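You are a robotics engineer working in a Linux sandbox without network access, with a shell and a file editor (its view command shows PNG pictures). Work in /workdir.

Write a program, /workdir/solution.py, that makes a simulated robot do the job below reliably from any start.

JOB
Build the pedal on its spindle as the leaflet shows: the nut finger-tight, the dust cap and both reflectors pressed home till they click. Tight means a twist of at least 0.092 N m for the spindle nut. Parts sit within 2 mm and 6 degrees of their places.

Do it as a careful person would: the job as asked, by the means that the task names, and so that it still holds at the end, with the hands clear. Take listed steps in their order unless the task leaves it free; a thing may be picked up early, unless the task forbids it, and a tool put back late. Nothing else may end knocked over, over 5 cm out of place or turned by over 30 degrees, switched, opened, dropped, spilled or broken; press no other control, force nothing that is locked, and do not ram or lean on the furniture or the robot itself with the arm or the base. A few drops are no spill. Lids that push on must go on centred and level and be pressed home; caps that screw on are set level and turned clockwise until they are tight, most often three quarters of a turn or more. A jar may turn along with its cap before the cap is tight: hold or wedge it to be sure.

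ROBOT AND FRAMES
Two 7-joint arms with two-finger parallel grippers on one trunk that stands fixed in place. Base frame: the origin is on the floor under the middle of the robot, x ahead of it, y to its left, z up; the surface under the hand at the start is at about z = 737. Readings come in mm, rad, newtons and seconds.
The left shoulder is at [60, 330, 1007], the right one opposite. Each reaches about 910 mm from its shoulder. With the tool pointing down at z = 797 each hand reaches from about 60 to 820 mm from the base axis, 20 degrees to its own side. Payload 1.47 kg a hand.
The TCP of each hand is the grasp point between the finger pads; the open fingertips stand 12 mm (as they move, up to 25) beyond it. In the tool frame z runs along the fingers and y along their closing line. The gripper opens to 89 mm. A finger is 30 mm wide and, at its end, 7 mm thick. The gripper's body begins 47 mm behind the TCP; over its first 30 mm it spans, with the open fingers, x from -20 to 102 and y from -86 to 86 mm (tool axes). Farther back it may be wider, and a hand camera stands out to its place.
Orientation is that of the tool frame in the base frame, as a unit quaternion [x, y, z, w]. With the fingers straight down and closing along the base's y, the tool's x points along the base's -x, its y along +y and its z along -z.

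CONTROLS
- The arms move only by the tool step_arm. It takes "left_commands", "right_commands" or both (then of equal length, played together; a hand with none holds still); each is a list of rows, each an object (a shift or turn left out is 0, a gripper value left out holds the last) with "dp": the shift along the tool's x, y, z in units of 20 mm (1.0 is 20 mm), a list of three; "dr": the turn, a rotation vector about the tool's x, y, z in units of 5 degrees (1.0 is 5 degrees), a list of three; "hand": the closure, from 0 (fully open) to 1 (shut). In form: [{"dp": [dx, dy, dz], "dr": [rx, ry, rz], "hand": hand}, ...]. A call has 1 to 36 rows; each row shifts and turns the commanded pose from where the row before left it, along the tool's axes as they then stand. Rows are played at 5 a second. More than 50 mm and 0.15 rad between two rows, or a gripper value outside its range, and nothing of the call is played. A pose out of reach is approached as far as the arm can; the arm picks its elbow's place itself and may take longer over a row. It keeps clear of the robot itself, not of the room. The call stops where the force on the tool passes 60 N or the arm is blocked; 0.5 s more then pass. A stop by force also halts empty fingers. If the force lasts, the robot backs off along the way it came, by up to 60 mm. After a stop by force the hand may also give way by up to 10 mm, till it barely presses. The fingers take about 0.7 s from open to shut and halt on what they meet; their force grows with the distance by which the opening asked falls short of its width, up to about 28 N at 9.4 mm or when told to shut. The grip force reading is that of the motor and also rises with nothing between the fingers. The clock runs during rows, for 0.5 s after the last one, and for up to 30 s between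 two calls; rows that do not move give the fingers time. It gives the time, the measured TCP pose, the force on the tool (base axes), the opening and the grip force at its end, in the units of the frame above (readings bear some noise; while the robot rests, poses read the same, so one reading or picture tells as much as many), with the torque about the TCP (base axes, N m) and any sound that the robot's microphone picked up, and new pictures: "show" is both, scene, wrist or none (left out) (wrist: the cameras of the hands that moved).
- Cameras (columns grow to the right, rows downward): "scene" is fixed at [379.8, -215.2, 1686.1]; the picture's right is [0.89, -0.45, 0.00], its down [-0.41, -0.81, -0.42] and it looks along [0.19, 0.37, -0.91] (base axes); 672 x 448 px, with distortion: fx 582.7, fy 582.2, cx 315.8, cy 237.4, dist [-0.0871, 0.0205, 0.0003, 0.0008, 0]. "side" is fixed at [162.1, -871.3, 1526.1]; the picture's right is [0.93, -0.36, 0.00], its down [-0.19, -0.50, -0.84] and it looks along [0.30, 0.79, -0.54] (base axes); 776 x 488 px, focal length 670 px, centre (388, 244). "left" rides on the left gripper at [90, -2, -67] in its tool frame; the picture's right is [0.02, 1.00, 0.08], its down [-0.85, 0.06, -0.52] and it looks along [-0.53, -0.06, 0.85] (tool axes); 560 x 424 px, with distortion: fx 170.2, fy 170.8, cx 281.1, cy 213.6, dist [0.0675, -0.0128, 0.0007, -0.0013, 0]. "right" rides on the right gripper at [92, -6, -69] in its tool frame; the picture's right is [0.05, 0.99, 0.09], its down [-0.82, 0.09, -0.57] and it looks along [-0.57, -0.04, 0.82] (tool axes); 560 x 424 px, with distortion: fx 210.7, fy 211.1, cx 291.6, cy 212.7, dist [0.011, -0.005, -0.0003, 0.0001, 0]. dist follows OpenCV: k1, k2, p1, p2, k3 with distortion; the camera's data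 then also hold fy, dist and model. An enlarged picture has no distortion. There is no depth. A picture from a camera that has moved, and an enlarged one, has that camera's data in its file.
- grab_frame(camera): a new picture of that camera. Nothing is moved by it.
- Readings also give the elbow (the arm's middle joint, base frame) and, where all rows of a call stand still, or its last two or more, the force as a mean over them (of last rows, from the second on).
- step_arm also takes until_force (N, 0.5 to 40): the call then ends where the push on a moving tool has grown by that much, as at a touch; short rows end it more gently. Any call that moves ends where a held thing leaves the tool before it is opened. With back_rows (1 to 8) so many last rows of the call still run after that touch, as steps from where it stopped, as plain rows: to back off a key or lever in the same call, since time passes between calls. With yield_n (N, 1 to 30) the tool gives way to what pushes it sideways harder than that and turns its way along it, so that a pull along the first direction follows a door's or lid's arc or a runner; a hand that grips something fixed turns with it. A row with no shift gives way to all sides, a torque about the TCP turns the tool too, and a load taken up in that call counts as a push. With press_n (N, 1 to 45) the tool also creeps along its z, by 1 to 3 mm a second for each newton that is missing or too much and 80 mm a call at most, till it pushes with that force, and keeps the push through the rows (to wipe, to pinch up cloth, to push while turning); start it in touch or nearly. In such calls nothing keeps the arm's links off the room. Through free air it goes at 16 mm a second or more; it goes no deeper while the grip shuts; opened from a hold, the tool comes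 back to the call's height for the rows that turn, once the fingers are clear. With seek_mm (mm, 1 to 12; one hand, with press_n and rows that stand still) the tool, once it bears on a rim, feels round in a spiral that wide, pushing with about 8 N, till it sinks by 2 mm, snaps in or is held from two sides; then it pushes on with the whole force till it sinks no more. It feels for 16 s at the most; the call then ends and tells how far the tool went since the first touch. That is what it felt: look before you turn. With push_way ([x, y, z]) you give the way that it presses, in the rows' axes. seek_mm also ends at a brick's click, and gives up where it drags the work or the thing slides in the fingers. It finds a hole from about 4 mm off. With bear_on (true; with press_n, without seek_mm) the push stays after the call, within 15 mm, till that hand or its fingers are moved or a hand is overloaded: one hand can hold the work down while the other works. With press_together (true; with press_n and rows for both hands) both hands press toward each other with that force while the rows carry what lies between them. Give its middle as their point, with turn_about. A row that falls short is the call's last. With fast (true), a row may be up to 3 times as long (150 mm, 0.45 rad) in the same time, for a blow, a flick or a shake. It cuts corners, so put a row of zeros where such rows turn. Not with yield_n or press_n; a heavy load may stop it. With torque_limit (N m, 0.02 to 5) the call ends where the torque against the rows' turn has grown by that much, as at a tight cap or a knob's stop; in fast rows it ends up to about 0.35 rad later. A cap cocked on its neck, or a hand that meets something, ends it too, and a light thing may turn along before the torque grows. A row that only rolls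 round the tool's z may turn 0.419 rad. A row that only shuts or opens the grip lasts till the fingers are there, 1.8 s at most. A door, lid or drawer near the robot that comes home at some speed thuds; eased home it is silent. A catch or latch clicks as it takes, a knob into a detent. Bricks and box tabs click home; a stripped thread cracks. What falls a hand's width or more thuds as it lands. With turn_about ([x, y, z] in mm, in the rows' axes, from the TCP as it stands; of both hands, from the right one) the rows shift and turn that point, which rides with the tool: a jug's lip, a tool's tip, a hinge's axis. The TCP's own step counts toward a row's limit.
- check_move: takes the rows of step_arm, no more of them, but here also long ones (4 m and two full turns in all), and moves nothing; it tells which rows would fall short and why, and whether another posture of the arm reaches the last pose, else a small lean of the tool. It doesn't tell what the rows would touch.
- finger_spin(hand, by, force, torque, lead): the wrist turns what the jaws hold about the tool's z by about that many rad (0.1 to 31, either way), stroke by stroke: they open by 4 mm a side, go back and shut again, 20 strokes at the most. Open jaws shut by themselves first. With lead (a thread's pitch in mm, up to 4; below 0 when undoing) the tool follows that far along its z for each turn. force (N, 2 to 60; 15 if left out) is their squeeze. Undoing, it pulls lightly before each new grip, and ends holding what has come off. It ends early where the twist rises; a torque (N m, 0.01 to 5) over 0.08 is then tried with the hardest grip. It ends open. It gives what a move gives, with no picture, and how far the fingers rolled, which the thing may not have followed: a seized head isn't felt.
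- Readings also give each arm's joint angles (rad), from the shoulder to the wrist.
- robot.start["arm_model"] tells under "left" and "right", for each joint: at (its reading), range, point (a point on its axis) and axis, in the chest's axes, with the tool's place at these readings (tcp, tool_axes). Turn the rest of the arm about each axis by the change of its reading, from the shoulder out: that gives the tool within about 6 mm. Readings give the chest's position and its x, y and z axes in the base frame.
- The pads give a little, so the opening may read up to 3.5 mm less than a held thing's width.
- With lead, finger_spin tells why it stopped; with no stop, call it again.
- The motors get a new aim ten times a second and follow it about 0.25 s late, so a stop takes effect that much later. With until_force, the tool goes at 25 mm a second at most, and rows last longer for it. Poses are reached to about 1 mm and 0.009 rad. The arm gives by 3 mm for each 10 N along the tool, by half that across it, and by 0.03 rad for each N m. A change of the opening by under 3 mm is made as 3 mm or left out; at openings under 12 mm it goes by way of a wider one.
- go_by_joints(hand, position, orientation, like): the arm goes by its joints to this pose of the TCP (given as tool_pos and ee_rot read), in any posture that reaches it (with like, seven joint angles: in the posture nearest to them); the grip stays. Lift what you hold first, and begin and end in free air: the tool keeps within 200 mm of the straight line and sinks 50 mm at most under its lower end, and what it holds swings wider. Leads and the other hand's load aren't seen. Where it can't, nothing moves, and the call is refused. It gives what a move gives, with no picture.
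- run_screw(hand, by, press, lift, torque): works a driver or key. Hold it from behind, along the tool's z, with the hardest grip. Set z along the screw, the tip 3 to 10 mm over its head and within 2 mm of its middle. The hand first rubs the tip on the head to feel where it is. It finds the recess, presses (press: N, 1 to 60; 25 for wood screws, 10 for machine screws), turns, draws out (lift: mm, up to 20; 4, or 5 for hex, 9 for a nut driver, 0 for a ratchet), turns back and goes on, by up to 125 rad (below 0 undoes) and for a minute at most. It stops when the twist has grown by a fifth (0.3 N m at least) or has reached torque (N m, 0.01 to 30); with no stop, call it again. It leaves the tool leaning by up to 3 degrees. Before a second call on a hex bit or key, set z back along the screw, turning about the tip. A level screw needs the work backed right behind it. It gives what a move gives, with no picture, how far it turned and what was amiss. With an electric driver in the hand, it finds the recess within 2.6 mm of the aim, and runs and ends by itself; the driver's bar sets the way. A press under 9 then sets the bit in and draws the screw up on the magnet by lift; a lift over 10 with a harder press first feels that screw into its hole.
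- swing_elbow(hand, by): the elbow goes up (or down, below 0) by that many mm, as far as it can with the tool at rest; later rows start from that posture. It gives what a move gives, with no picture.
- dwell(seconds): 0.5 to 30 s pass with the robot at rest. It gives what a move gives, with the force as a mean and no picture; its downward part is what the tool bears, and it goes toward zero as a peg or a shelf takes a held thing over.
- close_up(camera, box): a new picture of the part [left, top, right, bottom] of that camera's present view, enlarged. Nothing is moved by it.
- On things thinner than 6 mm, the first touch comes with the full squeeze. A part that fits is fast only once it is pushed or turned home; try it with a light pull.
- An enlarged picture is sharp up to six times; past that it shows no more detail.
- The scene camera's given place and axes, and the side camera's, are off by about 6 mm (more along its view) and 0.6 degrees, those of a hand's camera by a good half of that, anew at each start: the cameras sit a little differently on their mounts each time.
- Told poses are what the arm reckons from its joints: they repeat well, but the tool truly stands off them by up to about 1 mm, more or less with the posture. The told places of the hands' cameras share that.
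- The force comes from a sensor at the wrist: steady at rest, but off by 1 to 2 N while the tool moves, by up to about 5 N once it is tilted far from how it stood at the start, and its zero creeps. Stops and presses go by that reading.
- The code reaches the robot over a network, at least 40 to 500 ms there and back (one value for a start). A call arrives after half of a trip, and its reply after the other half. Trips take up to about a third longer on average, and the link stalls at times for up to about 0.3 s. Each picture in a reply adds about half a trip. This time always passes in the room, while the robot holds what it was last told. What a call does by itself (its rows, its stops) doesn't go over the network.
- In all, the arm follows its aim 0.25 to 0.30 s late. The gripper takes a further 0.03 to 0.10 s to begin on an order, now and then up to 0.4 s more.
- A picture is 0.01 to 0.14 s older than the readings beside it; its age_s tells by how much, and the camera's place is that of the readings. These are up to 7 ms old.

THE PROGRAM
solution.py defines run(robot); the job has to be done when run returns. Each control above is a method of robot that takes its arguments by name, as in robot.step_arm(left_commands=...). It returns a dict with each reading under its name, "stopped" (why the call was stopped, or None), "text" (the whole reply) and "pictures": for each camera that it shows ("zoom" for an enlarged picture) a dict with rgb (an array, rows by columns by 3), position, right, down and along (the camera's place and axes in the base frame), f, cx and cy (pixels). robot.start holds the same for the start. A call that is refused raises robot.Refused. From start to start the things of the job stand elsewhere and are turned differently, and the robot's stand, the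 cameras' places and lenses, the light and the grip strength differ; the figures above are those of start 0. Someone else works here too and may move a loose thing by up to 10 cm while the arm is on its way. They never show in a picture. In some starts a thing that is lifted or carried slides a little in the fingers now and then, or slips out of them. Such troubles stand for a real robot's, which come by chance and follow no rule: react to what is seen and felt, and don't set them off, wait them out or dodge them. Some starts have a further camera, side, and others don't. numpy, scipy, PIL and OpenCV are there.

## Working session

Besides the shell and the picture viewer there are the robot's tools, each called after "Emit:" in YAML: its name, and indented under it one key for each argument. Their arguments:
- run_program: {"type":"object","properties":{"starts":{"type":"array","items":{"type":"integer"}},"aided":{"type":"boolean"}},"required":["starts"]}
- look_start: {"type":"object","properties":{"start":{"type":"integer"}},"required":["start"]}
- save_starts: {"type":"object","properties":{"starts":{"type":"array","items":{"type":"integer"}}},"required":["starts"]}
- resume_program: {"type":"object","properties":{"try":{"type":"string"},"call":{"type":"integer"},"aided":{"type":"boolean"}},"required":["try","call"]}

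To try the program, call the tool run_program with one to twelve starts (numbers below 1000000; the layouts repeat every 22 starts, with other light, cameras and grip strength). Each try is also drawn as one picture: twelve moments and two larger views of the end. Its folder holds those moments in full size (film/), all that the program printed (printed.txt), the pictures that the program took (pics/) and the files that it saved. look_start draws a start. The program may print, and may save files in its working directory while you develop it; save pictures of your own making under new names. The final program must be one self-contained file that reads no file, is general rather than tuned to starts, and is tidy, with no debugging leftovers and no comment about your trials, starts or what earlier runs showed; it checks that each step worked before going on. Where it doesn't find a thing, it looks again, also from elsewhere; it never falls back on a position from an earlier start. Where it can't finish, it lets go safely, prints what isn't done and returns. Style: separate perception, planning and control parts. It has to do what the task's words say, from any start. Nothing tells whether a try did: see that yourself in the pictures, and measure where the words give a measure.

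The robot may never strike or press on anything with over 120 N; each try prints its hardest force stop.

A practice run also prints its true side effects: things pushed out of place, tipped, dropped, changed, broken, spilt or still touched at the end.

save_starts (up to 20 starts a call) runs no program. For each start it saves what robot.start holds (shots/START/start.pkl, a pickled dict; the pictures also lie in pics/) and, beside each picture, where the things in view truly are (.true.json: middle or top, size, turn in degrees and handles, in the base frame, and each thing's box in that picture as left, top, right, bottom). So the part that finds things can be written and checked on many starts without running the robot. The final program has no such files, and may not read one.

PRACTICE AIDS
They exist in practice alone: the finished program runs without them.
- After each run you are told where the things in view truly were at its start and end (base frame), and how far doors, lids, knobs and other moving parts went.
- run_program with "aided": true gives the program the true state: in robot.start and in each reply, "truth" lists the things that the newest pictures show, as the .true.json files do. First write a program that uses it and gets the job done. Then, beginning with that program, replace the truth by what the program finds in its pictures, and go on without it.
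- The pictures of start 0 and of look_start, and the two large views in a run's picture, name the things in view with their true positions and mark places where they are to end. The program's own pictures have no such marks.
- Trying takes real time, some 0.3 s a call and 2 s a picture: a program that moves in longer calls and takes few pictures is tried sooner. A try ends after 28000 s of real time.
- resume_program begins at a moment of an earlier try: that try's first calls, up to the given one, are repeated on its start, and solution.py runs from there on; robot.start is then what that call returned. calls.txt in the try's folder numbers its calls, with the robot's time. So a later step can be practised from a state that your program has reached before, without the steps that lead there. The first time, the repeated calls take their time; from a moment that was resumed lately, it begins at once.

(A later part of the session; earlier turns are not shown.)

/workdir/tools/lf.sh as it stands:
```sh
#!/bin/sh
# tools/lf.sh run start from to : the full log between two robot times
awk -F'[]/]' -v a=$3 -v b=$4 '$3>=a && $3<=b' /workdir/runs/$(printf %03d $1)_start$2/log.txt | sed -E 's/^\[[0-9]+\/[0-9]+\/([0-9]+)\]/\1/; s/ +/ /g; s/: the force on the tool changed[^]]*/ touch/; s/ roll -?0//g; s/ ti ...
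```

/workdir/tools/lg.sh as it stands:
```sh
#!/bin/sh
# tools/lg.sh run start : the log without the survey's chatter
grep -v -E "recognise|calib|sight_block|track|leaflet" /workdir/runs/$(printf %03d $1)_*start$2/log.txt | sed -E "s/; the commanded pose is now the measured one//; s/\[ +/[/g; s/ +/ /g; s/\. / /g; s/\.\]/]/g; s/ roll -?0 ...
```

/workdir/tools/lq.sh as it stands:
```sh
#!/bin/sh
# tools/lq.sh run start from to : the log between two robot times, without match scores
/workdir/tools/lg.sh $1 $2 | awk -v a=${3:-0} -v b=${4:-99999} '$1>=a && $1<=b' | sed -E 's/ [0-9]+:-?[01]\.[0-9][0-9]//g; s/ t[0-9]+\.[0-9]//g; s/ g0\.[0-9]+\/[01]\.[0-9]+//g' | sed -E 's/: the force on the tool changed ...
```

Emit:
run_program:
  starts: [186,193,200,201,202,203,204,205,206,207,208,209]

```text
start 186: the program ran to its end; ended at 2858 s after 1570 calls; force stops 0; side effects: none; picture: runs/053_start186/film.png
truly, at the start (base frame, mm): pedal seal middle [549.0, 208.0, 759.0], turned 82.0 degrees; red sealed bearing middle [546.0, -75.0, 760.0], turned 89.0 degrees; pedal body middle [480.0, 78.0, 783.0], turned -20.0 degrees; green sealed bearing middle [618.0, 209.0, 761.0], turned -95.0 degrees; spindle nut middle [537.0, -184.0, 742.0], turned 121.0 degrees; dust cap middle [640.0, 176.0, 760.0], turned -145.0 degrees; pedal reflector middle [715.0, -12.0, 775.0], turned 98.0 degrees; pedal reflector middle [711.0, -64.0, 775.0], turned 113.0 degrees; spindle block middle [602.0, 66.0, 815.0], turned -91.0 degrees; pedal board middle [631.0, 66.0, 750.0], turned -91.0 degrees
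truly, at the end (base frame, mm): pedal seal middle [603.0, 65.0, 790.0], turned 118.0 degrees; red sealed bearing middle [603.0, 65.0, 795.0], turned 83.0 degrees; pedal body middle [603.0, 65.0, 830.0], turned 91.0 degrees; green sealed bearing middle [603.0, 65.0, 867.0], turned -55.0 degrees; spindle nut middle [603.0, 65.0, 875.0], turned -9.0 degrees; dust cap middle [603.0, 65.0, 876.0], turned -110.0 degrees; pedal reflector middle [603.0, 24.0, 833.0], turned 89.0 degrees; pedal reflector middle [603.0, 106.0, 833.0], turned 91.0 degrees
seal: fitted
red bearing: fitted
body: it could not be taken from where it was last seen
body: it could not be taken from where it was last seen
body: it could not be taken from where it was last seen
body: it could not be taken from where it was last seen
body: it could not be taken from where it was last seen
body: it could not be taken from where it was last seen
body: it could not be taken from where it was last seen
body: fitted
green bearing: fitted
nut: it could not be taken from where it was last seen
nut: fitted
dust cap: fitted
first reflector: fitted
second reflector: fitted
real 3603 cpu 1240 views 618 elbow 452.8

start 193: the program ran to its end; ended at 1444 s after 964 calls; force stops 0; side effects: none; picture: runs/053_start193/film.png
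truly, at the start (base frame, mm): pedal seal middle [646.0, 109.0, 756.0], turned 99.0 degrees; red sealed bearing middle [711.0, 99.0, 756.0], turned -109.0 degrees; pedal body middle [548.0, 107.0, 774.0], turned 100.0 degrees; green sealed bearing middle [585.0, -164.0, 757.0], turned -107.0 degrees; spindle nut middle [778.0, 98.0, 750.0], turned -72.0 degrees; dust cap middle [711.0, -278.0, 744.0], turned 80.0 degrees; pedal reflector middle [731.0, -145.0, 771.0], turned 92.0 degrees; pedal reflector middle [742.0, -222.0, 771.0], turned 92.0 degrees; spindle block middle [667.0, -38.0, 810.0], turned -102.0 degrees
truly, at the end (base frame, mm): pedal seal middle [668.0, -37.0, 786.0], turned 87.0 degrees; red sealed bearing middle [667.0, -37.0, 791.0], turned -76.0 degrees; pedal body middle [667.0, -37.0, 825.0], turned 78.0 degrees; green sealed bearing middle [667.0, -37.0, 861.0], turned -99.0 degrees; spindle nut middle [667.0, -37.0, 869.0], turned -145.0 degrees; dust cap middle [667.0, -38.0, 870.0], turned 72.0 degrees; pedal reflector middle [659.0, -77.0, 828.0], turned 77.0 degrees; pedal reflector middle [676.0, 2.0, 828.0], turned 78.0 degrees
seal: fitted
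red bearing: fitted
body: fitted
green bearing: fitted
nut: fitted
dust cap: fitted
first reflector: fitted
second reflector: fitted
real 1800 cpu 171 views 113 elbow 502.9

start 200: the program ran to its end; ended at 1285 s after 850 calls; force stops 0; side effects: none; picture: runs/053_start200/film.png
truly, at the start (base frame, mm): pedal seal middle [673.0, 143.0, 758.0], turned 71.0 degrees; red sealed bearing middle [606.0, 143.0, 759.0], turned -91.0 degrees; pedal body middle [616.0, 237.0, 777.0], turned -144.0 degrees; green sealed bearing middle [603.0, -141.0, 760.0], turned 87.0 degrees; spindle nut middle [518.0, 87.0, 741.0], turned 93.0 degrees; dust cap middle [516.0, 159.0, 747.0], turned 60.0 degrees; pedal reflector middle [754.0, -125.0, 774.0], turned 80.0 degrees; pedal reflector middle [759.0, -168.0, 774.0], turned 72.0 degrees
truly, at the end (base frame, mm): pedal seal middle [661.0, 2.0, 790.0], turned 62.0 degrees; red sealed bearing middle [661.0, 2.0, 795.0], turned -93.0 degrees; pedal body middle [661.0, 2.0, 829.0], turned 91.0 degrees; green sealed bearing middle [661.0, 2.0, 866.0], turned 97.0 degrees; spindle nut middle [661.0, 2.0, 874.0], turned 106.0 degrees; dust cap middle [661.0, 2.0, 875.0], turned 53.0 degrees; pedal reflector middle [660.0, 43.0, 832.0], turned 93.0 degrees; pedal reflector middle [662.0, -39.0, 832.0], turned 91.0 degrees
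seal: fitted
red bearing: fitted
body: fitted
green bearing: fitted
nut: fitted
dust cap: fitted
first reflector: fitted
second reflector: fitted
real 1668 cpu 150 views 101 elbow 413.8

start 201: the program ran to its end; ended at 1394 s after 903 calls; force stops 0; side effects: none; picture: runs/053_start201/film.png
truly, at the start (base frame, mm): pedal seal middle [550.0, 58.0, 757.0], turned 88.0 degrees; red sealed bearing middle [616.0, 65.0, 758.0], turned -98.0 degrees; pedal body middle [475.0, 119.0, 774.0], turned 155.0 degrees; green sealed bearing middle [586.0, -210.0, 758.0], turned -65.0 degrees; spindle nut middle [674.0, 19.0, 752.0], turned -121.0 degrees; dust cap middle [721.0, -54.0, 757.0], turned -51.0 degrees; pedal reflector middle [723.0, -135.0, 772.0], turned 88.0 degrees; pedal reflector middle [750.0, -214.0, 772.0], turned 86.0 degrees; spindle block middle [619.0, -69.0, 809.0], turned -82.0 degrees; pedal board middle [647.0, -66.0, 748.0], turned -82.0 degrees
truly, at the end (base frame, mm): pedal seal middle [622.0, -67.0, 787.0], turned 79.0 degrees; red sealed bearing middle [622.0, -67.0, 791.0], turned -60.0 degrees; pedal body middle [622.0, -67.0, 824.0], turned 99.0 degrees; green sealed bearing middle [622.0, -68.0, 859.0], turned 13.0 degrees; spindle nut middle [622.0, -67.0, 867.0], turned 98.0 degrees; dust cap middle [622.0, -68.0, 867.0], turned -42.0 degrees; pedal reflector middle [628.0, -106.0, 826.0], turned 96.0 degrees; pedal reflector middle [616.0, -29.0, 827.0], turned 101.0 degrees
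seal: fitted
red bearing: fitted
body: fitted
green bearing: it has turned in the fingers
green bearing: fitted
nut: fitted
dust cap: fitted
first reflector: fitted
second reflector: fitted
real 1891 cpu 157 views 113 elbow 430.0

start 202: the program ran to its end; ended at 1748 s after 913 calls; force stops 0; side effects: none; picture: runs/053_start202/film.png
truly, at the start (base frame, mm): pedal seal middle [573.0, 102.0, 755.0], turned 98.0 degrees; red sealed bearing middle [642.0, 99.0, 756.0], turned 65.0 degrees; pedal body middle [789.0, 153.0, 774.0], turned -97.0 degrees; green sealed bearing middle [559.0, -178.0, 757.0], turned 89.0 degrees; spindle nut middle [648.0, -135.0, 750.0], turned -100.0 degrees; dust cap middle [644.0, 140.0, 756.0], turned 137.0 degrees; pedal reflector middle [730.0, -159.0, 771.0], turned 82.0 degrees; pedal reflector middle [716.0, -207.0, 771.0], turned 113.0 degrees; spindle block middle [619.0, -41.0, 810.0], turned -93.0 degrees; pedal board middle [647.0, -42.0, 747.0], turned -93.0 degrees
truly, at the end (base frame, mm): pedal seal middle [621.0, -39.0, 786.0], turned 30.0 degrees; red sealed bearing middle [621.0, -39.0, 791.0], turned 38.0 degrees; pedal body middle [621.0, -39.0, 825.0], turned -93.0 degrees; green sealed bearing middle [621.0, -39.0, 861.0], turned 128.0 degrees; spindle nut middle [621.0, -39.0, 869.0], turned 143.0 degrees; dust cap middle [621.0, -39.0, 869.0], turned 130.0 degrees; pedal reflector middle [619.0, -79.0, 827.0], turned 86.0 degrees; pedal reflector middle [623.0, 1.0, 828.0], turned 88.0 degrees
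seal: fitted
red bearing: fitted
body: the body is not in the fingers
body: the spindle did not show where it was
body: fitted
green bearing: fitted
nut: fitted
dust cap: fitted
first reflector: fitted
second reflector: fitted
real 2170 cpu 226 views 138 elbow 365.0

start 203: the program ran to its end; ended at 1398 s after 957 calls; force stops 0; side effects: none; picture: runs/053_start203/film.png
truly, at the start (base frame, mm): pedal seal middle [571.0, -69.0, 769.0], turned 76.0 degrees; red sealed bearing middle [566.0, 199.0, 770.0], turned 70.0 degrees; pedal body middle [738.0, -156.0, 787.0], turned -108.0 degrees; green sealed bearing middle [630.0, 201.0, 770.0], turned 90.0 degrees; spindle nut middle [614.0, 226.0, 764.0], turned -61.0 degrees; dust cap middle [632.0, -151.0, 758.0], turned 67.0 degrees; pedal reflector middle [718.0, -38.0, 784.0], turned 97.0 degrees; pedal reflector middle [724.0, -69.0, 784.0], turned 91.0 degrees; spindle block middle [619.0, 66.0, 821.0], turned -89.0 degrees; pedal board middle [647.0, 67.0, 761.0], turned -89.0 degrees
truly, at the end (base frame, mm): pedal seal middle [623.0, 65.0, 799.0], turned 84.0 degrees; red sealed bearing middle [623.0, 65.0, 803.0], turned 94.0 degrees; pedal body middle [623.0, 65.0, 836.0], turned -91.0 degrees; green sealed bearing middle [623.0, 65.0, 871.0], turned 98.0 degrees; spindle nut middle [622.0, 65.0, 878.0], turned 160.0 degrees; dust cap middle [623.0, 65.0, 879.0], turned 73.0 degrees; pedal reflector middle [623.0, 104.0, 839.0], turned 89.0 degrees; pedal reflector middle [622.0, 26.0, 839.0], turned 89.0 degrees
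seal: fitted
red bearing: fitted
body: fitted
green bearing: fitted
nut: fitted
dust cap: fitted
first reflector: fitted
second reflector: fitted
real 1790 cpu 173 views 115 elbow 441.0

start 204: the program ran to its end; ended at 1413 s after 818 calls; force stops 0; side effects: none; picture: runs/053_start204/film.png
truly, at the start (base frame, mm): pedal seal middle [556.0, 37.0, 770.0], turned -82.0 degrees; red sealed bearing middle [540.0, 311.0, 771.0], turned -85.0 degrees; pedal body middle [602.0, 356.0, 799.0], turned 7.0 degrees; green sealed bearing middle [605.0, 315.0, 772.0], turned 107.0 degrees; spindle nut middle [668.0, 47.0, 765.0], turned -36.0 degrees; dust cap middle [743.0, 286.0, 771.0], turned 77.0 degrees; pedal reflector middle [693.0, 83.0, 785.0], turned 94.0 degrees; pedal reflector middle [693.0, 33.0, 785.0], turned 107.0 degrees; spindle block middle [600.0, 177.0, 824.0], turned -87.0 degrees; pedal board middle [628.0, 179.0, 762.0], turned -87.0 degrees
truly, at the end (base frame, mm): pedal seal middle [603.0, 175.0, 800.0], turned -69.0 degrees; red sealed bearing middle [603.0, 175.0, 805.0], turned 44.0 degrees; pedal body middle [603.0, 175.0, 838.0], turned -87.0 degrees; green sealed bearing middle [603.0, 175.0, 874.0], turned 111.0 degrees; spindle nut middle [603.0, 175.0, 882.0], turned 51.0 degrees; dust cap middle [603.0, 175.0, 882.0], turned 87.0 degrees; pedal reflector middle [601.0, 214.0, 841.0], turned 95.0 degrees; pedal reflector middle [605.0, 135.0, 841.0], turned 92.0 degrees; spindle block middle [603.0, 175.0, 824.0], turned -87.0 degrees; pedal board middle [630.0, 177.0, 762.0], turned -87.0 degrees
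seal: fitted
red bearing: fitted
body: fitted
green bearing: fitted
nut: fitted
dust cap: fitted
first reflector: fitted
second reflector: fitted
real 1759 cpu 175 views 114 elbow 468.9

start 205: the program ran to its end; ended at 1311 s after 929 calls; force stops 0; side effects: none; picture: runs/053_start205/film.png
truly, at the start (base frame, mm): pedal seal middle [587.0, 75.0, 770.0], turned 107.0 degrees; red sealed bearing middle [590.0, -205.0, 771.0], turned -80.0 degrees; pedal body middle [559.0, 157.0, 788.0], turned 24.0 degrees; green sealed bearing middle [654.0, 76.0, 771.0], turned -71.0 degrees; spindle nut middle [634.0, -289.0, 753.0], turned -50.0 degrees; dust cap middle [514.0, -107.0, 759.0], turned 66.0 degrees; pedal reflector middle [727.0, -168.0, 785.0], turned 93.0 degrees; pedal reflector middle [745.0, -223.0, 785.0], turned -78.0 degrees; spindle block middle [641.0, -64.0, 824.0], turned -89.0 degrees; pedal board middle [670.0, -64.0, 761.0], turned -89.0 degrees
truly, at the end (base frame, mm): pedal seal middle [644.0, -64.0, 801.0], turned 138.0 degrees; red sealed bearing middle [644.0, -64.0, 805.0], turned -63.0 degrees; pedal body middle [644.0, -64.0, 839.0], turned 90.0 degrees; green sealed bearing middle [644.0, -65.0, 875.0], turned -56.0 degrees; spindle nut middle [644.0, -64.0, 884.0], turned -19.0 degrees; dust cap middle [644.0, -65.0, 884.0], turned 64.0 degrees; pedal reflector middle [644.0, -105.0, 842.0], turned 87.0 degrees; pedal reflector middle [644.0, -24.0, 843.0], turned -88.0 degrees
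seal: fitted
red bearing: fitted
body: the body is not in the fingers
body: fitted
green bearing: fitted
nut: it could not be taken from where it was last seen
nut: fitted
dust cap: fitted
first reflector: fitted
second reflector: fitted
real 1760 cpu 200 views 140 elbow 353.0

start 206: the program ran to its end; ended at 1573 s after 827 calls; force stops 0; side effects: none; picture: runs/053_start206/film.png
truly, at the start (base frame, mm): pedal seal middle [576.0, -236.0, 756.0], turned -101.0 degrees; red sealed bearing middle [555.0, 50.0, 757.0], turned -77.0 degrees; pedal body middle [746.0, -18.0, 787.0], turned 32.0 degrees; green sealed bearing middle [624.0, 55.0, 758.0], turned -79.0 degrees; spindle nut middle [487.0, -139.0, 739.0], turned 74.0 degrees; dust cap middle [524.0, -29.0, 757.0], turned -19.0 degrees; pedal reflector middle [751.0, -160.0, 772.0], turned 110.0 degrees; pedal reflector middle [722.0, -211.0, 772.0], turned 110.0 degrees; spindle block middle [620.0, -90.0, 812.0], turned -86.0 degrees; pedal board middle [649.0, -87.0, 747.0], turned -86.0 degrees
truly, at the end (base frame, mm): pedal seal middle [623.0, -87.0, 788.0], turned -101.0 degrees; red sealed bearing middle [623.0, -87.0, 793.0], turned -129.0 degrees; pedal body middle [624.0, -87.0, 827.0], turned 87.0 degrees; green sealed bearing middle [623.0, -87.0, 865.0], turned -96.0 degrees; spindle nut middle [623.0, -87.0, 873.0], turned -117.0 degrees; dust cap middle [624.0, -87.0, 874.0], turned -16.0 degrees; pedal reflector middle [625.0, -46.0, 831.0], turned 89.0 degrees; pedal reflector middle [622.0, -129.0, 831.0], turned 86.0 degrees
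seal: fitted
red bearing: fitted
body: fitted
green bearing: fitted
nut: fitted
dust cap: fitted
first reflector: fitted
second reflector: fitted
real 1979 cpu 156 views 109 elbow 331.1

start 207: the program ran to its end; ended at 1373 s after 772 calls; force stops 0; side effects: none; picture: runs/053_start207/film.png
truly, at the start (base frame, mm): pedal seal middle [590.0, 107.0, 752.0], turned 96.0 degrees; red sealed bearing middle [589.0, -162.0, 753.0], turned -89.0 degrees; pedal body middle [669.0, 207.0, 769.0], turned -129.0 degrees; green sealed bearing middle [655.0, 108.0, 753.0], turned -89.0 degrees; spindle nut middle [504.0, 133.0, 735.0], turned -42.0 degrees; dust cap middle [819.0, 65.0, 741.0], turned 37.0 degrees; pedal reflector middle [738.0, -100.0, 766.0], turned -94.0 degrees; pedal reflector middle [732.0, -189.0, 766.0], turned 83.0 degrees; spindle block middle [641.0, -27.0, 804.0], turned -90.0 degrees; pedal board middle [669.0, -27.0, 743.0], turned -90.0 degrees
truly, at the end (base frame, mm): pedal seal middle [642.0, -26.0, 781.0], turned 76.0 degrees; red sealed bearing middle [643.0, -26.0, 786.0], turned -126.0 degrees; pedal body middle [643.0, -26.0, 819.0], turned 89.0 degrees; green sealed bearing middle [643.0, -26.0, 854.0], turned -93.0 degrees; spindle nut middle [642.0, -26.0, 861.0], turned 93.0 degrees; dust cap middle [643.0, -26.0, 862.0], turned 18.0 degrees; pedal reflector middle [643.0, 13.0, 822.0], turned -91.0 degrees; pedal reflector middle [642.0, -65.0, 822.0], turned 90.0 degrees
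seal: fitted
red bearing: fitted
body: fitted
green bearing: fitted
nut: fitted
dust cap: fitted
first reflector: fitted
second reflector: fitted
real 1691 cpu 169 views 111 elbow 432.9

start 208: the program ran to its end; ended at 1519 s after 988 calls; force stops 0; side effects: none; picture: runs/053_start208/film.png
truly, at the start (base frame, mm): pedal seal middle [549.0, 209.0, 759.0], turned 81.0 degrees; red sealed bearing middle [546.0, -75.0, 760.0], turned 89.0 degrees; pedal body middle [451.0, 29.0, 754.0], turned -34.0 degrees; green sealed bearing middle [618.0, 209.0, 761.0], turned -95.0 degrees; spindle nut middle [537.0, -184.0, 742.0], turned 121.0 degrees; dust cap middle [640.0, 176.0, 760.0], turned -145.0 degrees; pedal reflector middle [715.0, -12.0, 775.0], turned 98.0 degrees; pedal reflector middle [711.0, -64.0, 775.0], turned 113.0 degrees; spindle block middle [602.0, 66.0, 815.0], turned -91.0 degrees; pedal board middle [631.0, 66.0, 750.0], turned -91.0 degrees
truly, at the end (base frame, mm): pedal seal middle [612.0, 61.0, 790.0], turned 62.0 degrees; red sealed bearing middle [612.0, 61.0, 795.0], turned 155.0 degrees; pedal body middle [612.0, 61.0, 830.0], turned -92.0 degrees; green sealed bearing middle [612.0, 60.0, 867.0], turned -104.0 degrees; spindle nut middle [612.0, 61.0, 875.0], turned -16.0 degrees; dust cap middle [612.0, 61.0, 876.0], turned -102.0 degrees; pedal reflector middle [611.0, 20.0, 833.0], turned 87.0 degrees; pedal reflector middle [614.0, 102.0, 833.0], turned 88.0 degrees
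seal: fitted
red bearing: fitted
body: fitted
green bearing: fitted
nut: it could not be taken from where it was last seen
nut: fitted
dust cap: fitted
first reflector: fitted
second reflector: fitted
real 1916 cpu 169 views 117 elbow 415.9

start 209: the program ran to its end; ended at 1575 s after 996 calls; force stops 0; side effects: none; picture: runs/053_start209/film.png
truly, at the start (base frame, mm): pedal seal middle [508.0, -100.0, 769.0], turned 90.0 degrees; red sealed bearing middle [600.0, 169.0, 770.0], turned 83.0 degrees; pedal body middle [696.0, -64.0, 799.0], turned 113.0 degrees; green sealed bearing middle [663.0, 147.0, 770.0], turned 63.0 degrees; spindle nut middle [766.0, 86.0, 763.0], turned 81.0 degrees; dust cap middle [488.0, 128.0, 758.0], turned 150.0 degrees; pedal reflector middle [653.0, -119.0, 784.0], turned 70.0 degrees; pedal reflector middle [641.0, -142.0, 784.0], turned 81.0 degrees; spindle block middle [604.0, 18.0, 824.0], turned -109.0 degrees; pedal board middle [632.0, 8.0, 760.0], turned -109.0 degrees
truly, at the end (base frame, mm): pedal seal middle [606.0, 19.0, 800.0], turned 152.0 degrees; red sealed bearing middle [606.0, 19.0, 805.0], turned 63.0 degrees; pedal body middle [606.0, 19.0, 839.0], turned 72.0 degrees; green sealed bearing middle [606.0, 18.0, 875.0], turned 44.0 degrees; spindle nut middle [606.0, 18.0, 884.0], turned -47.0 degrees; dust cap middle [606.0, 19.0, 884.0], turned 146.0 degrees; pedal reflector middle [619.0, 58.0, 842.0], turned 72.0 degrees; pedal reflector middle [594.0, -20.0, 842.0], turned 69.0 degrees
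seal: fitted
red bearing: fitted
body: fitted
green bearing: fitted
nut: fitted
dust cap: fitted
first reflector: fitted
second reflector: the second reflector is not in the fingers
second reflector: it has turned in the fingers
second reflector: it could not be taken from where it was last seen
second reflector: fitted
real 1861 cpu 229 views 154 elbow 350.1
```

```bash
cd /workdir; W=200 tools/lq.sh 53 186 | grep -v "recognise.*-> 0\.[0-4]" | grep -n -i "body\|SETBACK" | head -60
```

```text
60:522 transfer body left cost 1.1 w 31 pick [464 79 827] face 143 lean -0 end [602 66 878] face 161 lean -0 h 0.0 foot [0 -0 89.2]
62:543 loose body False [463.87 79.11 777.85] [463.87 79.11 737.59] yaw 161.5 table 737.6 
63:543 SETBACK it could not be taken from where it was last seen
69:726 transfer body left cost 1.3 w 31 pick [462 79 827] face 180 lean 5 end [599 68 878] face 154 lean 5 h 0.0 foot [-6.29 0 88.92]
71:762 loose body False [463.98 79.42 777.85] [463.98 79.42 737.59] yaw 160.9 table 737.6 
72:762 SETBACK it could not be taken from where it was last seen
78:941 transfer body right cost 1.4 w 31 pick [462 79 827] face 180 lean 5 end [599 66 878] face -146 lean 5 h 0.0 foot [-6.29 0 88.92]
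82:991 loose body False [463.86 79.03 777.85] [463.86 79.03 737.59] yaw 160.9 table 737.6 
83:991 SETBACK it could not be taken from where it was last seen
87:1174 transfer body left cost 2.4 w 31 pick [465 72 832] face 96 lean -0 end [607 65 883] face 160 lean -0 h 0.0 foot [-7 0 94]
89:1210 loose body False [463.79 79.01 777.85] [463.79 79.01 737.59] yaw 161.1 table 737.6 
90:1210 SETBACK it could not be taken from where it was last seen
96:1381 transfer body right cost 22.1 w 27 pick [457 58 783] face -109 lean 60 end [640 -235 776] face -90 lean -30 foot [41.74 0 2.01]
98:1430 loose body False [464.81 78.96 777.85] [464.81 78.96 818.12] yaw 160.8 tilt 180.0 table 737.6 
99:1430 SETBACK it could not be taken from where it was last seen
104:1606 transfer body right cost 23.9 w 27 pick [457 59 789] face 70 lean -30 end [634 -230 775] face 120 lean 60 foot [-33.06 -0 -14.47]
106:1652 loose body False [464.25 79.09 777.85] [464.25 79.09 818.12] yaw 160.3 tilt 180.0 table 737.6 
107:1652 SETBACK it could not be taken from where it was last seen
111:1816 transfer body right cost 1.9 w 31 pick [464 80 827] face 141 lean 5 end [600 66 878] face -139 lean 5 h 0.0 foot [-6.29 -0 88.92]
115:1862 loose body False [465.17 79.12 777.85] [465.17 79.12 737.59] yaw 160.4 table 737.6 
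116:1862 SETBACK it could not be taken from where it was last seen
121:2019 transfer body left cost 3.0 w 31 pick [465 78 829] face 161 lean 23 roll -2 end [607 64 878] face 150 lean -0 h 0.0 foot [-7 -0 89.2]
123:2049 loose body True [479.69 78.1 782.34] [496.09 78.1 745.57] yaw -21.0 tilt 24.0 table 737.7 
124:2049 transfer body left cost 4.0 w 31 pick [464 78 828] face -0 lean -9 end [600 72 878] face 154 lean 15 h 0.0 foot [-18.68 -0 86.74]
125:2067 loose body True [479.97 77.55 782.11] [496.44 77.39 745.24] yaw -21.0 tilt 24.1 table 737.3 
126:2067 transfer body left cost 4.0 w 31 pick [464 78 828] face -0 lean -9 end [600 71 878] face 154 lean 15 h 0.0 foot [-18.73 -0 86.94]
128:2089 transfer body left cost 0.9 w 31 end [600 71 878] face 154 lean 15 h 0.0 foot [-18.73 -0 86.94]
134:2131 touch body left cost 0.7 w 0 end [602 66 899] face 150 lean -0 foot [0 0 109.67]
137:2140 fixture True [602.34 65.73 749.15] yaw -0.5 body [0.12 -4.22 8.67] yaw 135.5
138:2140 touch body left cost 0.7 w 0 end [602 66 899] face 150 lean -0 foot [0 0 109.67]
142:2180 fixture True [602.37 65.75 749.22] yaw -0.5 body [0.61 -0.19 0.15] yaw 119.3
143:2180 touch body left cost 1.2 w 31 end [603 66 879] face 123 lean -0 foot [0 0 89.41]
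144:2194 fixture True [602.52 65.58 749.35] yaw -0.5 body [0.59 -0.16 -0 ] yaw 119.3
146:2218 fixture True [602.76 65.63 749.6 ] yaw -0.6 body [-0.02 -0.16 -0 ] yaw 90.7
154:2251 fixture True [602.38 65.76 749.4 ] yaw -0.5 body [0 -0.24 -0 ] yaw 90.7
162:2279 fixture True [602.11 66.21 749.23] yaw -0.5 body [0.36 -0.68 -0 ] yaw 90.5
168:2325 fixture True [602.75 65.5 749.6 ] yaw -0.6 body [0.23 0.17 -0 ] yaw 86.8
170:2325 touch body left cost 1.3 w 31 end [603 66 879] face 107 lean -0 foot [0 0 89.41]
171:2336 fixture True [603.18 65.48 749.77] yaw -0.6 body [0 0 0] yaw 86.7
172:2353 fixture True [602.93 65.63 749.84] yaw -0.5 body [0 0 0] yaw 89.9
175:2365 SETBACK it could not be taken from where it was last seen
184:2415 fixture True [601.8 65.64 750.55] yaw -0.6 body [0 0 0] yaw 90.0
190:2439 fixture True [601.97 65.35 750.49] yaw -0.6 body [0 -0 0] yaw 89.9
197:2603 fixture True [602.2 65.43 750.74] yaw -0.6 body [0 -0 0] yaw 89.9
206:2645 fixture True [603.19 65.93 749.74] yaw -0.5 body [-0 0 0] yaw 89.9
212:2665 fixture True [603.08 65.35 749.67] yaw -0.5 body [-0 0 0] yaw 89.5
221:2708 fixture True [601.79 65.6 750.4 ] yaw -0.6 body [0 0 0] yaw 89.5
229:2741 fixture True [601.87 64.84 750.69] yaw -0.5 body [0 0 0] yaw 88.9
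233:2764 fixture True [601.94 65.29 750.46] yaw -0.5 body [0 0 0] yaw 89.4
241:2792 fixture True [601.76 65.92 751.04] yaw -0.6 body [0 -0 0] yaw 89.5
248:2826 fixture True [602.29 64.98 750.8 ] yaw -0.6 body [0 0 0] yaw 91.1
252:2847 fixture True [602.13 65.15 750.66] yaw -0.6 body [-0 0 0] yaw 91.2
```

```bash
cd /workdir; tools/lf.sh 53 186 0 2070 | grep "recognise body\|loose body" | cut -c1-300 | head -50
```

```text
40 recognise body [433.6 81.82 753.94] -> 0.27 [467.59 78.57 738.94] yaw 146.9 v10:0.22 v10:0.27 v10:0.27 v10:0.26 v10:0.48 v10:0.37 
40 recognise body [476.8 63.42 753.94] -> 0.31 [469.33 77.78 738.94] yaw 156.5 v11:0.30 v11:0.31 v11:0.29 v11:0.38 v11:0.48 v11:0.36 
40 recognise body [508.8 62.62 753.94] -> 0.12 [491.87 77.7 738.94] yaw 0.0 v12:0.14 v12:0.12 v12:0.12 v12:0.22 v12:0.48 v12:0.42 
75 recognise body [446.4 97.82 753.94] -> 0.24 [462.94 80.89 738.94] yaw 154.7 v29:0.24 v29:0.24 v29:0.21 v29:0.26 v29:0.42 v29:0.26 
75 recognise body [483.2 88.22 753.94] -> 0.24 [462.52 82.28 819.46] yaw 165.0 tilt 180.0 v30:0.23 v30:0.24 v30:0.25 v30:0.43 v30:0.34 v30:0.31 
75 recognise body [513.6 77.82 753.94] -> 0.09 [543.22 103.31 766.31] yaw 75.6 tilt 90.0 v31:0.09 v31:0.08 v31:0.09 v31:0.26 v31:0.31 v31:0.26 
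75 recognise body [640.4 113.82 753.94] -> 0.2 [630.23 136.99 750.68] yaw 54.8 v32:0.16 v32:0.22 v32:0.19 v32:0.12 v32:0.12 v32:0.16 
104 recognise body [449.6 36.22 753.94] -> 0.29 [467.98 80.46 738.94] yaw 144.1 v38:0.23 v38:0.29 v38:0.27 v38:0.32 v38:0.38 v38:0.36 
104 recognise body [492. 24.22 753.94] -> 0.21 [465.42 79.66 738.94] yaw -5.1 v39:0.20 v39:0.22 v39:0.18 v39:0.38 v39:0.53 v39:0.40 
104 recognise body [515.2 51.42 753.94] -> 0.11 [522.76 111.36 750.68] yaw 90.4 v40:0.10 v40:0.11 v40:0.08 v40:0.41 v40:0.51 v40:0.43 
104 recognise body [496.8 82.62 753.94] -> 0.21 [465.76 82.31 738.94] yaw 174.5 v41:0.21 v41:0.22 v41:0.20 v41:0.24 v41:0.45 v41:0.32 
138 recognise body [432. 122.22 753.94] -> 0.2 [465.75 80.06 738.94] yaw 131.1 v47:0.17 v47:0.21 v47:0.16 v47:0.27 v47:0.42 v47:0.29 
138 recognise body [642.8 119.82 753.94] -> 0.16 [620.15 92.53 777.09] yaw 69.6 v48:0.18 v48:0.18 v48:0.17 v48:0.16 v48:0.25 v48:0.18 
138 recognise body [510.4 88.62 753.94] -> 0.12 [540.81 59.88 831.2 ] yaw 90.0 tilt 180.0 v49:0.12 v49:0.11 v49:0.14 v49:0.36 v49:0.40 v49:0.32 
138 recognise body [567.2 124.62 753.94] -> 0.14 [544.56 144.27 831.2 ] yaw 84.7 tilt 180.0 v50:0.16 v50:0.14 v50:0.16 v50:0.08 v50:0.09 v50:0.12 
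166 recognise body [460.8 83.42 753.94] -> 0.49 [464.49 79.73 819.46] yaw 161.1 tilt 180.0 v56:0.52 v56:0.47 v56:0.54 v56:0.60 v56:0.58 v56:0.45 
166 recognise body [430.4 93.82 753.94] -> 0.5 [464.97 80.54 819.46] yaw 160.8 tilt 180.0 v57:0.52 v57:0.47 v57:0.58 v57:0.38 v57:0.37 v57:0.42 
166 recognise body [504.8 69.02 753.94] -> 0.59 [464.18 79.78 738.94] yaw 161.5 v58:0.58 v58:0.61 v58:0.55 v58:0.44 v58:0.50 v58:0.39 
199 recognise body [419. 84.42 753.94] -> 0.11 [470.47 81.54 819.46] yaw 26.0 tilt 180.0 v64:0.15 v64:0.13 v64:0.13 v64:0.11 v64:0.12 v64:0.13 
199 recognise body [635.8 19.62 753.94] -> 0.3 [581.65 79.35 792.73] yaw 89.4 tilt 90.0 v65:0.33 v65:0.31 v65:0.23 v65:0.29 v65:0.29 v65:0.29 
199 recognise body [562.2 91.62 753.94] -> 0.19 [609.78 130.74 792.72] yaw -0.8 tilt 90.0 v66:0.19 v66:0.21 v66:0.16 v66:0.17 v66:0.19 v66:0.14 
199 recognise body [449.4 95.62 753.94] -> 0.13 [464.57 108.8 754.56] yaw 1.4 tilt 90.0 v67:0.13 v67:0.15 v67:0.12 v67:0.10 v67:0.11 v67:0.12 
228 recognise body [419. 99.62 753.94] -> 0.18 [464.84 78.4 738.94] yaw 154.5 v73:0.19 v73:0.19 v73:0.13 v73:0.15 v73:0.19 v73:0.19 
228 recognise body [500.6 75.62 753.94] -> 0.19 [493.03 61.61 766.31] yaw 148.5 tilt 90.0 v74:0.21 v74:0.22 v74:0.17 v74:0.21 v74:0.30 v74:0.20 
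228 recognise body [634.2 115.62 753.94] -> 0.25 [645.6 131.66 750.68] yaw 90.1 v75:0.17 v75:0.27 v75:0.21 v75:0.25 v75:0.32 v75:0.28 
228 recognise body [449.4 89.22 753.94] -> 0.23 [467.1 78.3 738.94] yaw 150.8 v76:0.22 v76:0.24 v76:0.19 v76:0.26 v76:0.37 v76:0.28 
543 loose body False [463.87 79.11 777.85] [463.87 79.11 737.59] yaw 161.5 table 737.6 v97:0.24 v98:0.21 =0.19 t0.6 v97:0.21 v98:0.17 =0.16 t179.3 
553 recognise body [432.8 81.5 752.59] -> 0.3 [466.62 76.85 737.59] yaw 155.0 v104:0.26 v104:0.30 v104:0.30 v104:0.28 v104:0.48 v104:0.35 
553 recognise body [474.4 67.9 752.59] -> 0.28 [466.46 77.21 737.59] yaw 169.8 v105:0.25 v105:0.28 v105:0.24 v105:0.33 v105:0.41 v105:0.30 
553 recognise body [505.6 60.7 752.59] -> 0.13 [487.8 97.3 753.22] yaw 159.0 tilt 90.0 v106:0.09 v106:0.10 v106:0.13 v106:0.47 v106:0.50 v106:0.36 
576 recognise body [450.4 95.9 752.59] -> 0.22 [467.21 78.43 737.59] yaw 174.3 v112:0.21 v112:0.22 v112:0.22 v112:0.32 v112:0.38 v112:0.25 
576 recognise body [481.6 87.9 752.59] -> 0.26 [466.85 79.24 737.59] yaw 148.2 v113:0.28 v113:0.27 v113:0.21 v113:0.43 v113:0.42 v113:0.31 
576 recognise body [419.2 103.1 752.59] -> 0.26 [462.36 80.21 737.59] yaw 165.2 v114:0.19 v114:0.26 v114:0.25 v114:0.23 v114:0.29 v114:0.29 
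576 recognise body [511.2 75.1 752.59] -> 0.09 [490.32 99.63 737.59] yaw 144.5 v115:0.11 v115:0.09 v115:0.09 v115:0.31 v115:0.37 v115:0.28 
606 recognise body [448.8 35.1 752.59] -> 0.26 [464.25 78.51 737.59] yaw 148.6 v121:0.21 v121:0.27 v121:0.24 v121:0.41 v121:0.50 v121:0.39 
606 recognise body [514.4 51.1 752.59] -> 0.17 [541.03 72.37 749.33] yaw 88.2 v122:0.17 v122:0.18 v122:0.15 v122:0.42 v122:0.43 v122:0.34 
606 recognise body [491.2 22.3 752.59] -> 0.21 [500.07 91.09 753.22] yaw 135.0 tilt 90.0 v123:0.20 v123:0.19 v123:0.21 v123:0.42 v123:0.44 v123:0.40 
606 recognise body [495.2 82.3 752.59] -> 0.33 [467.09 78.68 737.59] yaw 144.5 v124:0.18 v124:0.34 v124:0.29 v124:0.22 v124:0.42 v124:0.28 
639 recognise body [432.8 125.1 752.59] -> 0.22 [464.83 81.22 737.59] yaw 145.3 v130:0.16 v130:0.23 v130:0.14 v130:0.35 v130:0.42 v130:0.36 
639 recognise body [642.8 119.5 752.59] -> 0.18 [621.08 92.99 775.75] yaw 60.0 v131:0.19 v131:0.19 v131:0.17 v131:0.27 v131:0.28 v131:0.20 
639 recognise body [509.6 88.3 752.59] -> 0.15 [539.28 65.18 829.86] yaw 94.9 tilt 180.0 v132:0.12 v132:0.15 v132:0.17 v132:0.37 v132:0.40 v132:0.28 
639 recognise body [568.8 123.5 752.59] -> 0.08 [543.95 145.19 829.86] yaw 64.4 tilt 180.0 v133:0.09 v133:0.07 v133:0.08 v133:0.13 v133:0.12 v133:0.12 
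668 recognise body [460. 83.1 752.59] -> 0.48 [465.25 79.41 818.12] yaw 160.2 tilt 180.0 v139:0.58 v139:0.49 v139:0.54 v139:0.55 v139:0.58 v139:0.43 
668 recognise body [430.4 95.9 752.59] -> 0.53 [464.27 79.87 737.59] yaw 160.1 v140:0.47 v140:0.56 v140:0.55 v140:0.33 v140:0.31 v140:0.34 
668 recognise body [504. 68.7 752.59] -> 0.58 [463.98 79.42 737.59] yaw 160.9 v141:0.64 v141:0.60 v141:0.57 v141:0.49 v141:0.52 v141:0.38 
699 recognise body [416.6 82.5 752.59] -> 0.17 [468.08 80.1 737.59] yaw 25.2 v147:0.14 v147:0.20 v147:0.15 v147:0.13 v147:0.18 v147:0.16 
699 recognise body [635. 17.7 752.59] -> 0.32 [582.15 77.11 791.38] yaw 89.3 tilt 90.0 v148:0.31 v148:0.33 v148:0.23 v148:0.30 v148:0.29 v148:0.29 
699 recognise body [562.2 89.7 752.59] -> 0.21 [607.41 128.34 791.38] yaw 0.2 tilt 90.0 v149:0.19 v149:0.23 v149:0.14 v149:0.09 v149:0.12 v149:0.14 
699 recognise body [446.2 95.3 752.59] -> 0.15 [464.5 78.15 737.59] yaw 25.8 v150:0.19 v150:0.17 v150:0.15 v150:0.09 v150:0.10 v150:0.14 
726 recognise body [417.4 100.1 752.59] -> 0.22 [464.98 79.12 737.59] yaw 155.3 v156:0.25 v156:0.24 v156:0.23 v156:0.28 v156:0.43 v156:0.30 
```

```bash
cd /workdir && cat src/25_kit.py; cat dev/view.py
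```

```text
# ---------------------------------------------------------------------------------------------
# The kit and the scene
# ---------------------------------------------------------------------------------------------

def spins(step, span=360):
    return [turn(z=angle) for angle in np.arange(0, span, step)]


@dataclass(eq=False)
class Hold:
    """Where the pads may touch a part: on a line between two heights, closing across it at these headings."""
    heights: tuple
    width: float
    headings: tuple = (0,)
    gap: float = 4.0  # between each open finger and the part
    cost: float = 0.0
    flat: float = 0.0  # how far the part is flat to each side of the line
    frame: np.ndarray = None  # whose z axis is the line, if not the part's own


@dataclass(eq=False)
class Seat:
    """Where a part belongs. Heights are those of the part's foot above its home."""
    home: np.ndarray  # its pose in the frame of the block, or of the body
    mouth: float  # where it meets the spindle, the neck or the slot
    caught: float  # below this it stays on when let go
    release: tuple  # where the fingers are to let go, the better first
    force: float  # the hardest push that it gets
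    opening: float  # of the fingers that push it
    on_body: bool = False
    shallow: bool = False  # it catches by less than the cameras can tell
    threaded: bool = False
    clicks: bool = False


@dataclass(eq=False)
class Part:
    name: str
    paint: str
    shape: Shape
    symmetries: list  # the turns that leave it the same
    rests: list  # the ways in which it can lie, as turns
    holds: list
    seat: Seat
    sided: bool = False  # its top differs from its bottom
    pose: np.ndarray = None  # None while it is lost
    mounted: bool = False  # on its seat, though perhaps not home
    locked: bool = False  # has clicked, or is tight
    seated: bool = False  # has been seen at home
    resistance: float = np.inf  # the least push that has moved it on its seat

    @property
    def round(self):
        return len(self.symmetries) > 6

    @property
    def tall(self):
        return self.shape.high[2] > 15

    @property
    def keyed(self):
        """Whether it goes onto its seat only at one heading."""
        return self.seat.on_body and not self.round

    @property
    def flips(self):
        """The turns, end for end, that could be mistaken for each other."""
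        return [np.eye(4), about(self.shape.middle, turn(x=180))][:1 + self.sided]

    @property
    def middle(self):
        return apply(self.pose, self.shape.middle)

    def resting(self, rotation, point):
        """Its pose when it lies this way round, with its middle over this point of the ground."""
        x, y, _ = apply(rotation, self.shape.middle)
        return shift(*point - np.array([x, y, apply(rotation, self.shape.points)[:, 2].min()])) @ rotation

    def squared(self, pose, tolerance):
        """The pose, with a lean within the tolerance put down to the error of measuring."""
        lean, level = wrapped(tilt(pose), 90), unit(np.cross(UP, pose[:3, 2]))
        if abs(lean) < tolerance:
            pose = about(apply(pose, self.shape.middle), turn(*-lean * level)) @ pose
        if self.round and 15 < tilt(pose) < 165:
            pose = pose @ turn(z=wrapped(heading(level @ pose[:3, :3]) - 90, 15))
        return pose


def kit(s):
    """The parts at scale s, in the leaflet's order."""
    def hold(low, high, width, *more, **options):
        return Hold((low * s, high * s), width * s, *more, **options)

    def seat(home, mouth, caught, release, force, opening, across=0.0, **options):
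        return Seat(shift(across * s, 0, home * s), (mouth - home) * s, (caught - home) * s,
                    tuple((height - home) * s for height in release), force, opening * s, **options)

    def lying(step, span=360, roll=0):
        return [spin @ turn(x=90) @ turn(z=roll) for spin in spins(step, span)]

    def ring(name, paint, outer, inner, height, bands, home):
        return Part(name, paint, ring_shape(outer, inner, height, bands).scaled(s), spins(15), [np.eye(4)],
                    [hold(0.4, height - 0.4, 2 * outer)], home)

    def reflector(name, across):
        ends = [np.eye(4), about((0, 0, 26.15 * s), turn(x=180))]
        return Part(name, "orange", Shape([box(2.3, 6.45, (0, 52.3), rounding=0.4)], 1.0).scaled(s),
                    [end @ spin for end in ends for spin in spins(180)],
                    spins(15, 180) + lying(10, 180, 90) + lying(10, 180),
                    [hold(42, 52, 4.6, (90,), flat=3), hold(42, 50, 12.9, cost=3, flat=1.8),
                     hold(-1.8, 1.8, 52.3, cost=5, flat=5, frame=shift(z=26.15 * s) @ turn(y=90) @ turn(z=90))],
                    seat(17.9, 70.07, 58, (32,), 40, 0, across, on_body=True, clicks=True))

    return [ring("seal", "black", 12.05, 6.15, 4.1, (), seat(39.5, SPINDLE_TIP, 120, (39.5, 100), 38, 13.8)),
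            ring("red bearing", "red", 12.04, 6.2, 6, (8.12, 10.58),
                 seat(43.6, SPINDLE_TIP, 120, (43.6, 100), 38, 13.8)),
            Part("body", "blue", body_shape().scaled(s), spins(180), spins(10, 180) + lying(10, 180),
                 [hold(70.5, 77, 31.9, (0, -19, 19, -40, 40, -65, 65, 90)),
                  hold(33, 49, 27.2, (83.5, 90, 96.5), 2.4, 1)],
                 seat(40.5, SPINDLE_TIP, 70, (40.5,), 17, 13.8), sided=True),
            ring("green bearing", "green", 11.05, 4.18, 7, (6.47, 9.36),
                 seat(115.6, SPINDLE_TIP, 132.2, (129,), 38, 11, shallow=True)),
            Part("nut", "steel", nut_shape().scaled(s), spins(60), spins(15, 60) + lying(15, 180),
                 [hold(1, 8.5, 13.06, flat=2.5), hold(1, 8.5, 14.6, (90,), cost=9)],
                 seat(122.9, SPINDLE_TIP, 134.5, (130.5,), 8, 0, threaded=True)),
            Part("dust cap", "black", cap_shape().scaled(s), spins(15), [np.eye(4)] + lying(15, 180),
                 [hold(3, 15.5, 32.5)], seat(77, 82.3, 80.5, (78,), 44, 0, on_body=True, clicks=True), sided=True),
            reflector("first reflector", 42), reflector("second reflector", -42)]


class Scene:
    """Where the things on the table are, as far as known. The block stands loose on a loose board."""

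    def __init__(self, block, scale):
        self.board = self.block = block
        self.leaflet, self.leaflet_shape = None, leaflet_shape()
        self.parts, self.gauged = kit(scale), []
        self.body, self.top_bearing = self.parts[2:4]
        self.resize(scale)

    def resize(self, scale):
        self.scale = scale
        self.block_shape, self.board_shape = block_shape().scaled(scale), board_shape().scaled(scale)
        self.fittings = [shape.scaled(scale) for shape in fitting_shapes()]
        for part, sized in zip(self.parts, kit(scale)):
            part.shape, part.symmetries, part.holds, part.seat = sized.shape, sized.symmetries, sized.holds, sized.seat

    @property
    def table(self):
        return self.board[2, 3] + self.board_shape.low[2]

    def home(self, part):
        return (self.body.pose if part.seat.on_body else self.block) @ part.seat.home

    def over_board(self, point):
        return self.board_shape.contains(apply(inverse(self.board), point) * [1, 1, 0] - UP)

    def ground(self, point):
        """The point of the table, the board, the block or a peg that lies under this one."""
        on_board, on_block = [apply(inverse(pose), point)[:2] / self.scale for pose in (self.board, self.block)]
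        height = 27 if abs(on_block).max() < 50 else 8 if length(PEGS - on_board).min() < 8 else 0
        raised = self.over_board(around(point, 3)).any()
        return np.array([*point[:2], self.board[2, 3] + height * self.scale if raised else self.table])

    def standing(self, *without):
        """The (shape, pose) of all that stands on the board or beside it, without these shapes."""
        things = [(self.block_shape, self.block), *[(shape, self.board) for shape in self.fittings],
                  *[(part.shape, part.pose) for part in self.parts if part.pose is not None]]
        return [(shape, pose) for shape, pose in things if shape not in without]

    def things(self, *without):
        leaflet = [] if self.leaflet is None else [(self.leaflet_shape, self.leaflet)]
        return [(self.board_shape, self.board)] + leaflet + self.standing(*without)

    def may_prop(self, part, middle):
        """Whether the part, lying at this point, may be propped up on an edge nearby or on a wing of its own."""
        gap = min(length(apply(pose, shape.points)[:, :2] - middle[:2]).min()
                  for shape, pose in self.things(part.shape))
        return part is self.body or gap < part.shape.radius + 4

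    def carry(self, motion, chosen):
        for part in self.parts:
            if part.pose is not None and chosen(part):
                part.pose = motion @ part.pose

    def reframe(self, motion):
        """Moves everything, for each hand and posture measures in a slightly different frame."""
        self.carry(motion, lambda part: True)
        self.board, self.block = motion @ self.board, motion @ self.block
        self.leaflet = None if self.leaflet is None else motion @ self.leaflet

    def move_board(self, pose):
        motion = pose @ inverse(self.board)
        self.carry(motion, lambda part: self.over_board(part.middle))
        self.board, self.block = pose, motion @ self.block

    def move_block(self, pose):
        self.reframe(shift(z=pose[2, 3] - self.block[2, 3]))
        self.carry(pose @ inverse(self.block), lambda part: part.mounted)
        self.block = pose

    def move_body(self, pose):
        self.carry(pose @ inverse(self.body.pose), lambda part: part.mounted and part.seat.on_body)
        self.body.pose = pose
import sys,glob,pickle,time,os
os.environ['OMP_NUM_THREADS']='1'
exec(''.join(open(f).read() for f in sorted(glob.glob('/workdir/src/*.py'))))
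from PIL import Image
np.set_printoptions(precision=2,suppress=True,linewidth=200)
def rundir(r):
    """'22/50' -> runs/022_start50"""
    a,b=r.split('/'); return glob.glob(f'/workdir/runs/{int(a):03d}_*start{b}')[0]
def getview(r,n):
    d=pickle.load(open(f'{rundir(r)}/v{n:03d}.pkl','rb'))
    rgb=cv2.imdecode(d['jpg'],1); tool=d['tool']
    bl=fingers(tool,d['width'])+[(s,tool) for s in hand_shapes(round(d['width']))[:5]]
    v=View(dict(rgb=rgb,f=d['f'],cx=d['c'][0]+.5,cy=d['c'][1]+.5),d['pose'],bl); v.n=n; v.d=d; v.tool=tool
    return v
def getscene(v):
    s=v.d['scene']; sc=Scene(s['block'],s['scale']); sc.leaflet=s['leaflet']; sc.board=s.get('board',s['block'])
    for p,(pose,m) in zip(sc.parts,s['parts']): p.pose=pose; p.mounted=m
    return sc
def overlay(v,items,size=None,text=''):
    im=v.rgb.astype(np.uint8).copy()
    for sh,pose in items:
        for p in Trace(v,sh,pose).drawn()[1]: cv2.circle(im,tuple(np.round(p*16).astype(int)),14,(0,255,0),-1,cv2.LINE_AA,4)
    if size: im=cv2.resize(im,(size,size*3//4),interpolation=cv2.INTER_AREA)
    cv2.putText(im,f'v{v.n} {text}',(4,14),0,.45,(255,255,0),1,cv2.LINE_AA)
    return im
def sheet(ims,cols,out='/tmp/a.png'):
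    ims=list(ims)
    while len(ims)%cols: ims.append(ims[0]*0)
    Image.fromarray(np.vstack([np.hstack(ims[i:i+cols]) for i in range(0,len(ims),cols)])).save(out)
def P(p): return 'None' if p is None else f"{place(p)} yaw {heading(p[:3,0]):.1f} tilt {tilt(p):.1f}"
if __name__=='__main__':
    # view.py cols width run/start:n,n,n ...   (negative n: no overlay)
    cols,size=int(sys.argv[1]),int(sys.argv[2]); ims=[]
    for a in sys.argv[3:]:
        r,ns=a.split(':'); F=pickle.load(open(rundir(r)+'/fits.pkl','rb'))
        for n in map(int,ns.split(',')):
            v=getview(r,abs(n)); items=[]; t=''
            if n>0 and v.d['scene']:
                sc=getscene(v); S={p.name:p.shape for p in sc.parts}; S['block']=sc.block_shape
                for k,(pose,s) in F.get(n,{}).items(): items.append((S[k],pose)); t+=f' {k[:6]} {s:.2f}'
            ims.append(overlay(v,items,size,t))
    sheet(ims,cols)
```

```bash
cd /workdir && python3 dev/view.py 4 400 53/186:-10,-11,-29,-39,-58,58,-97,97
```

```text
(no output)
```

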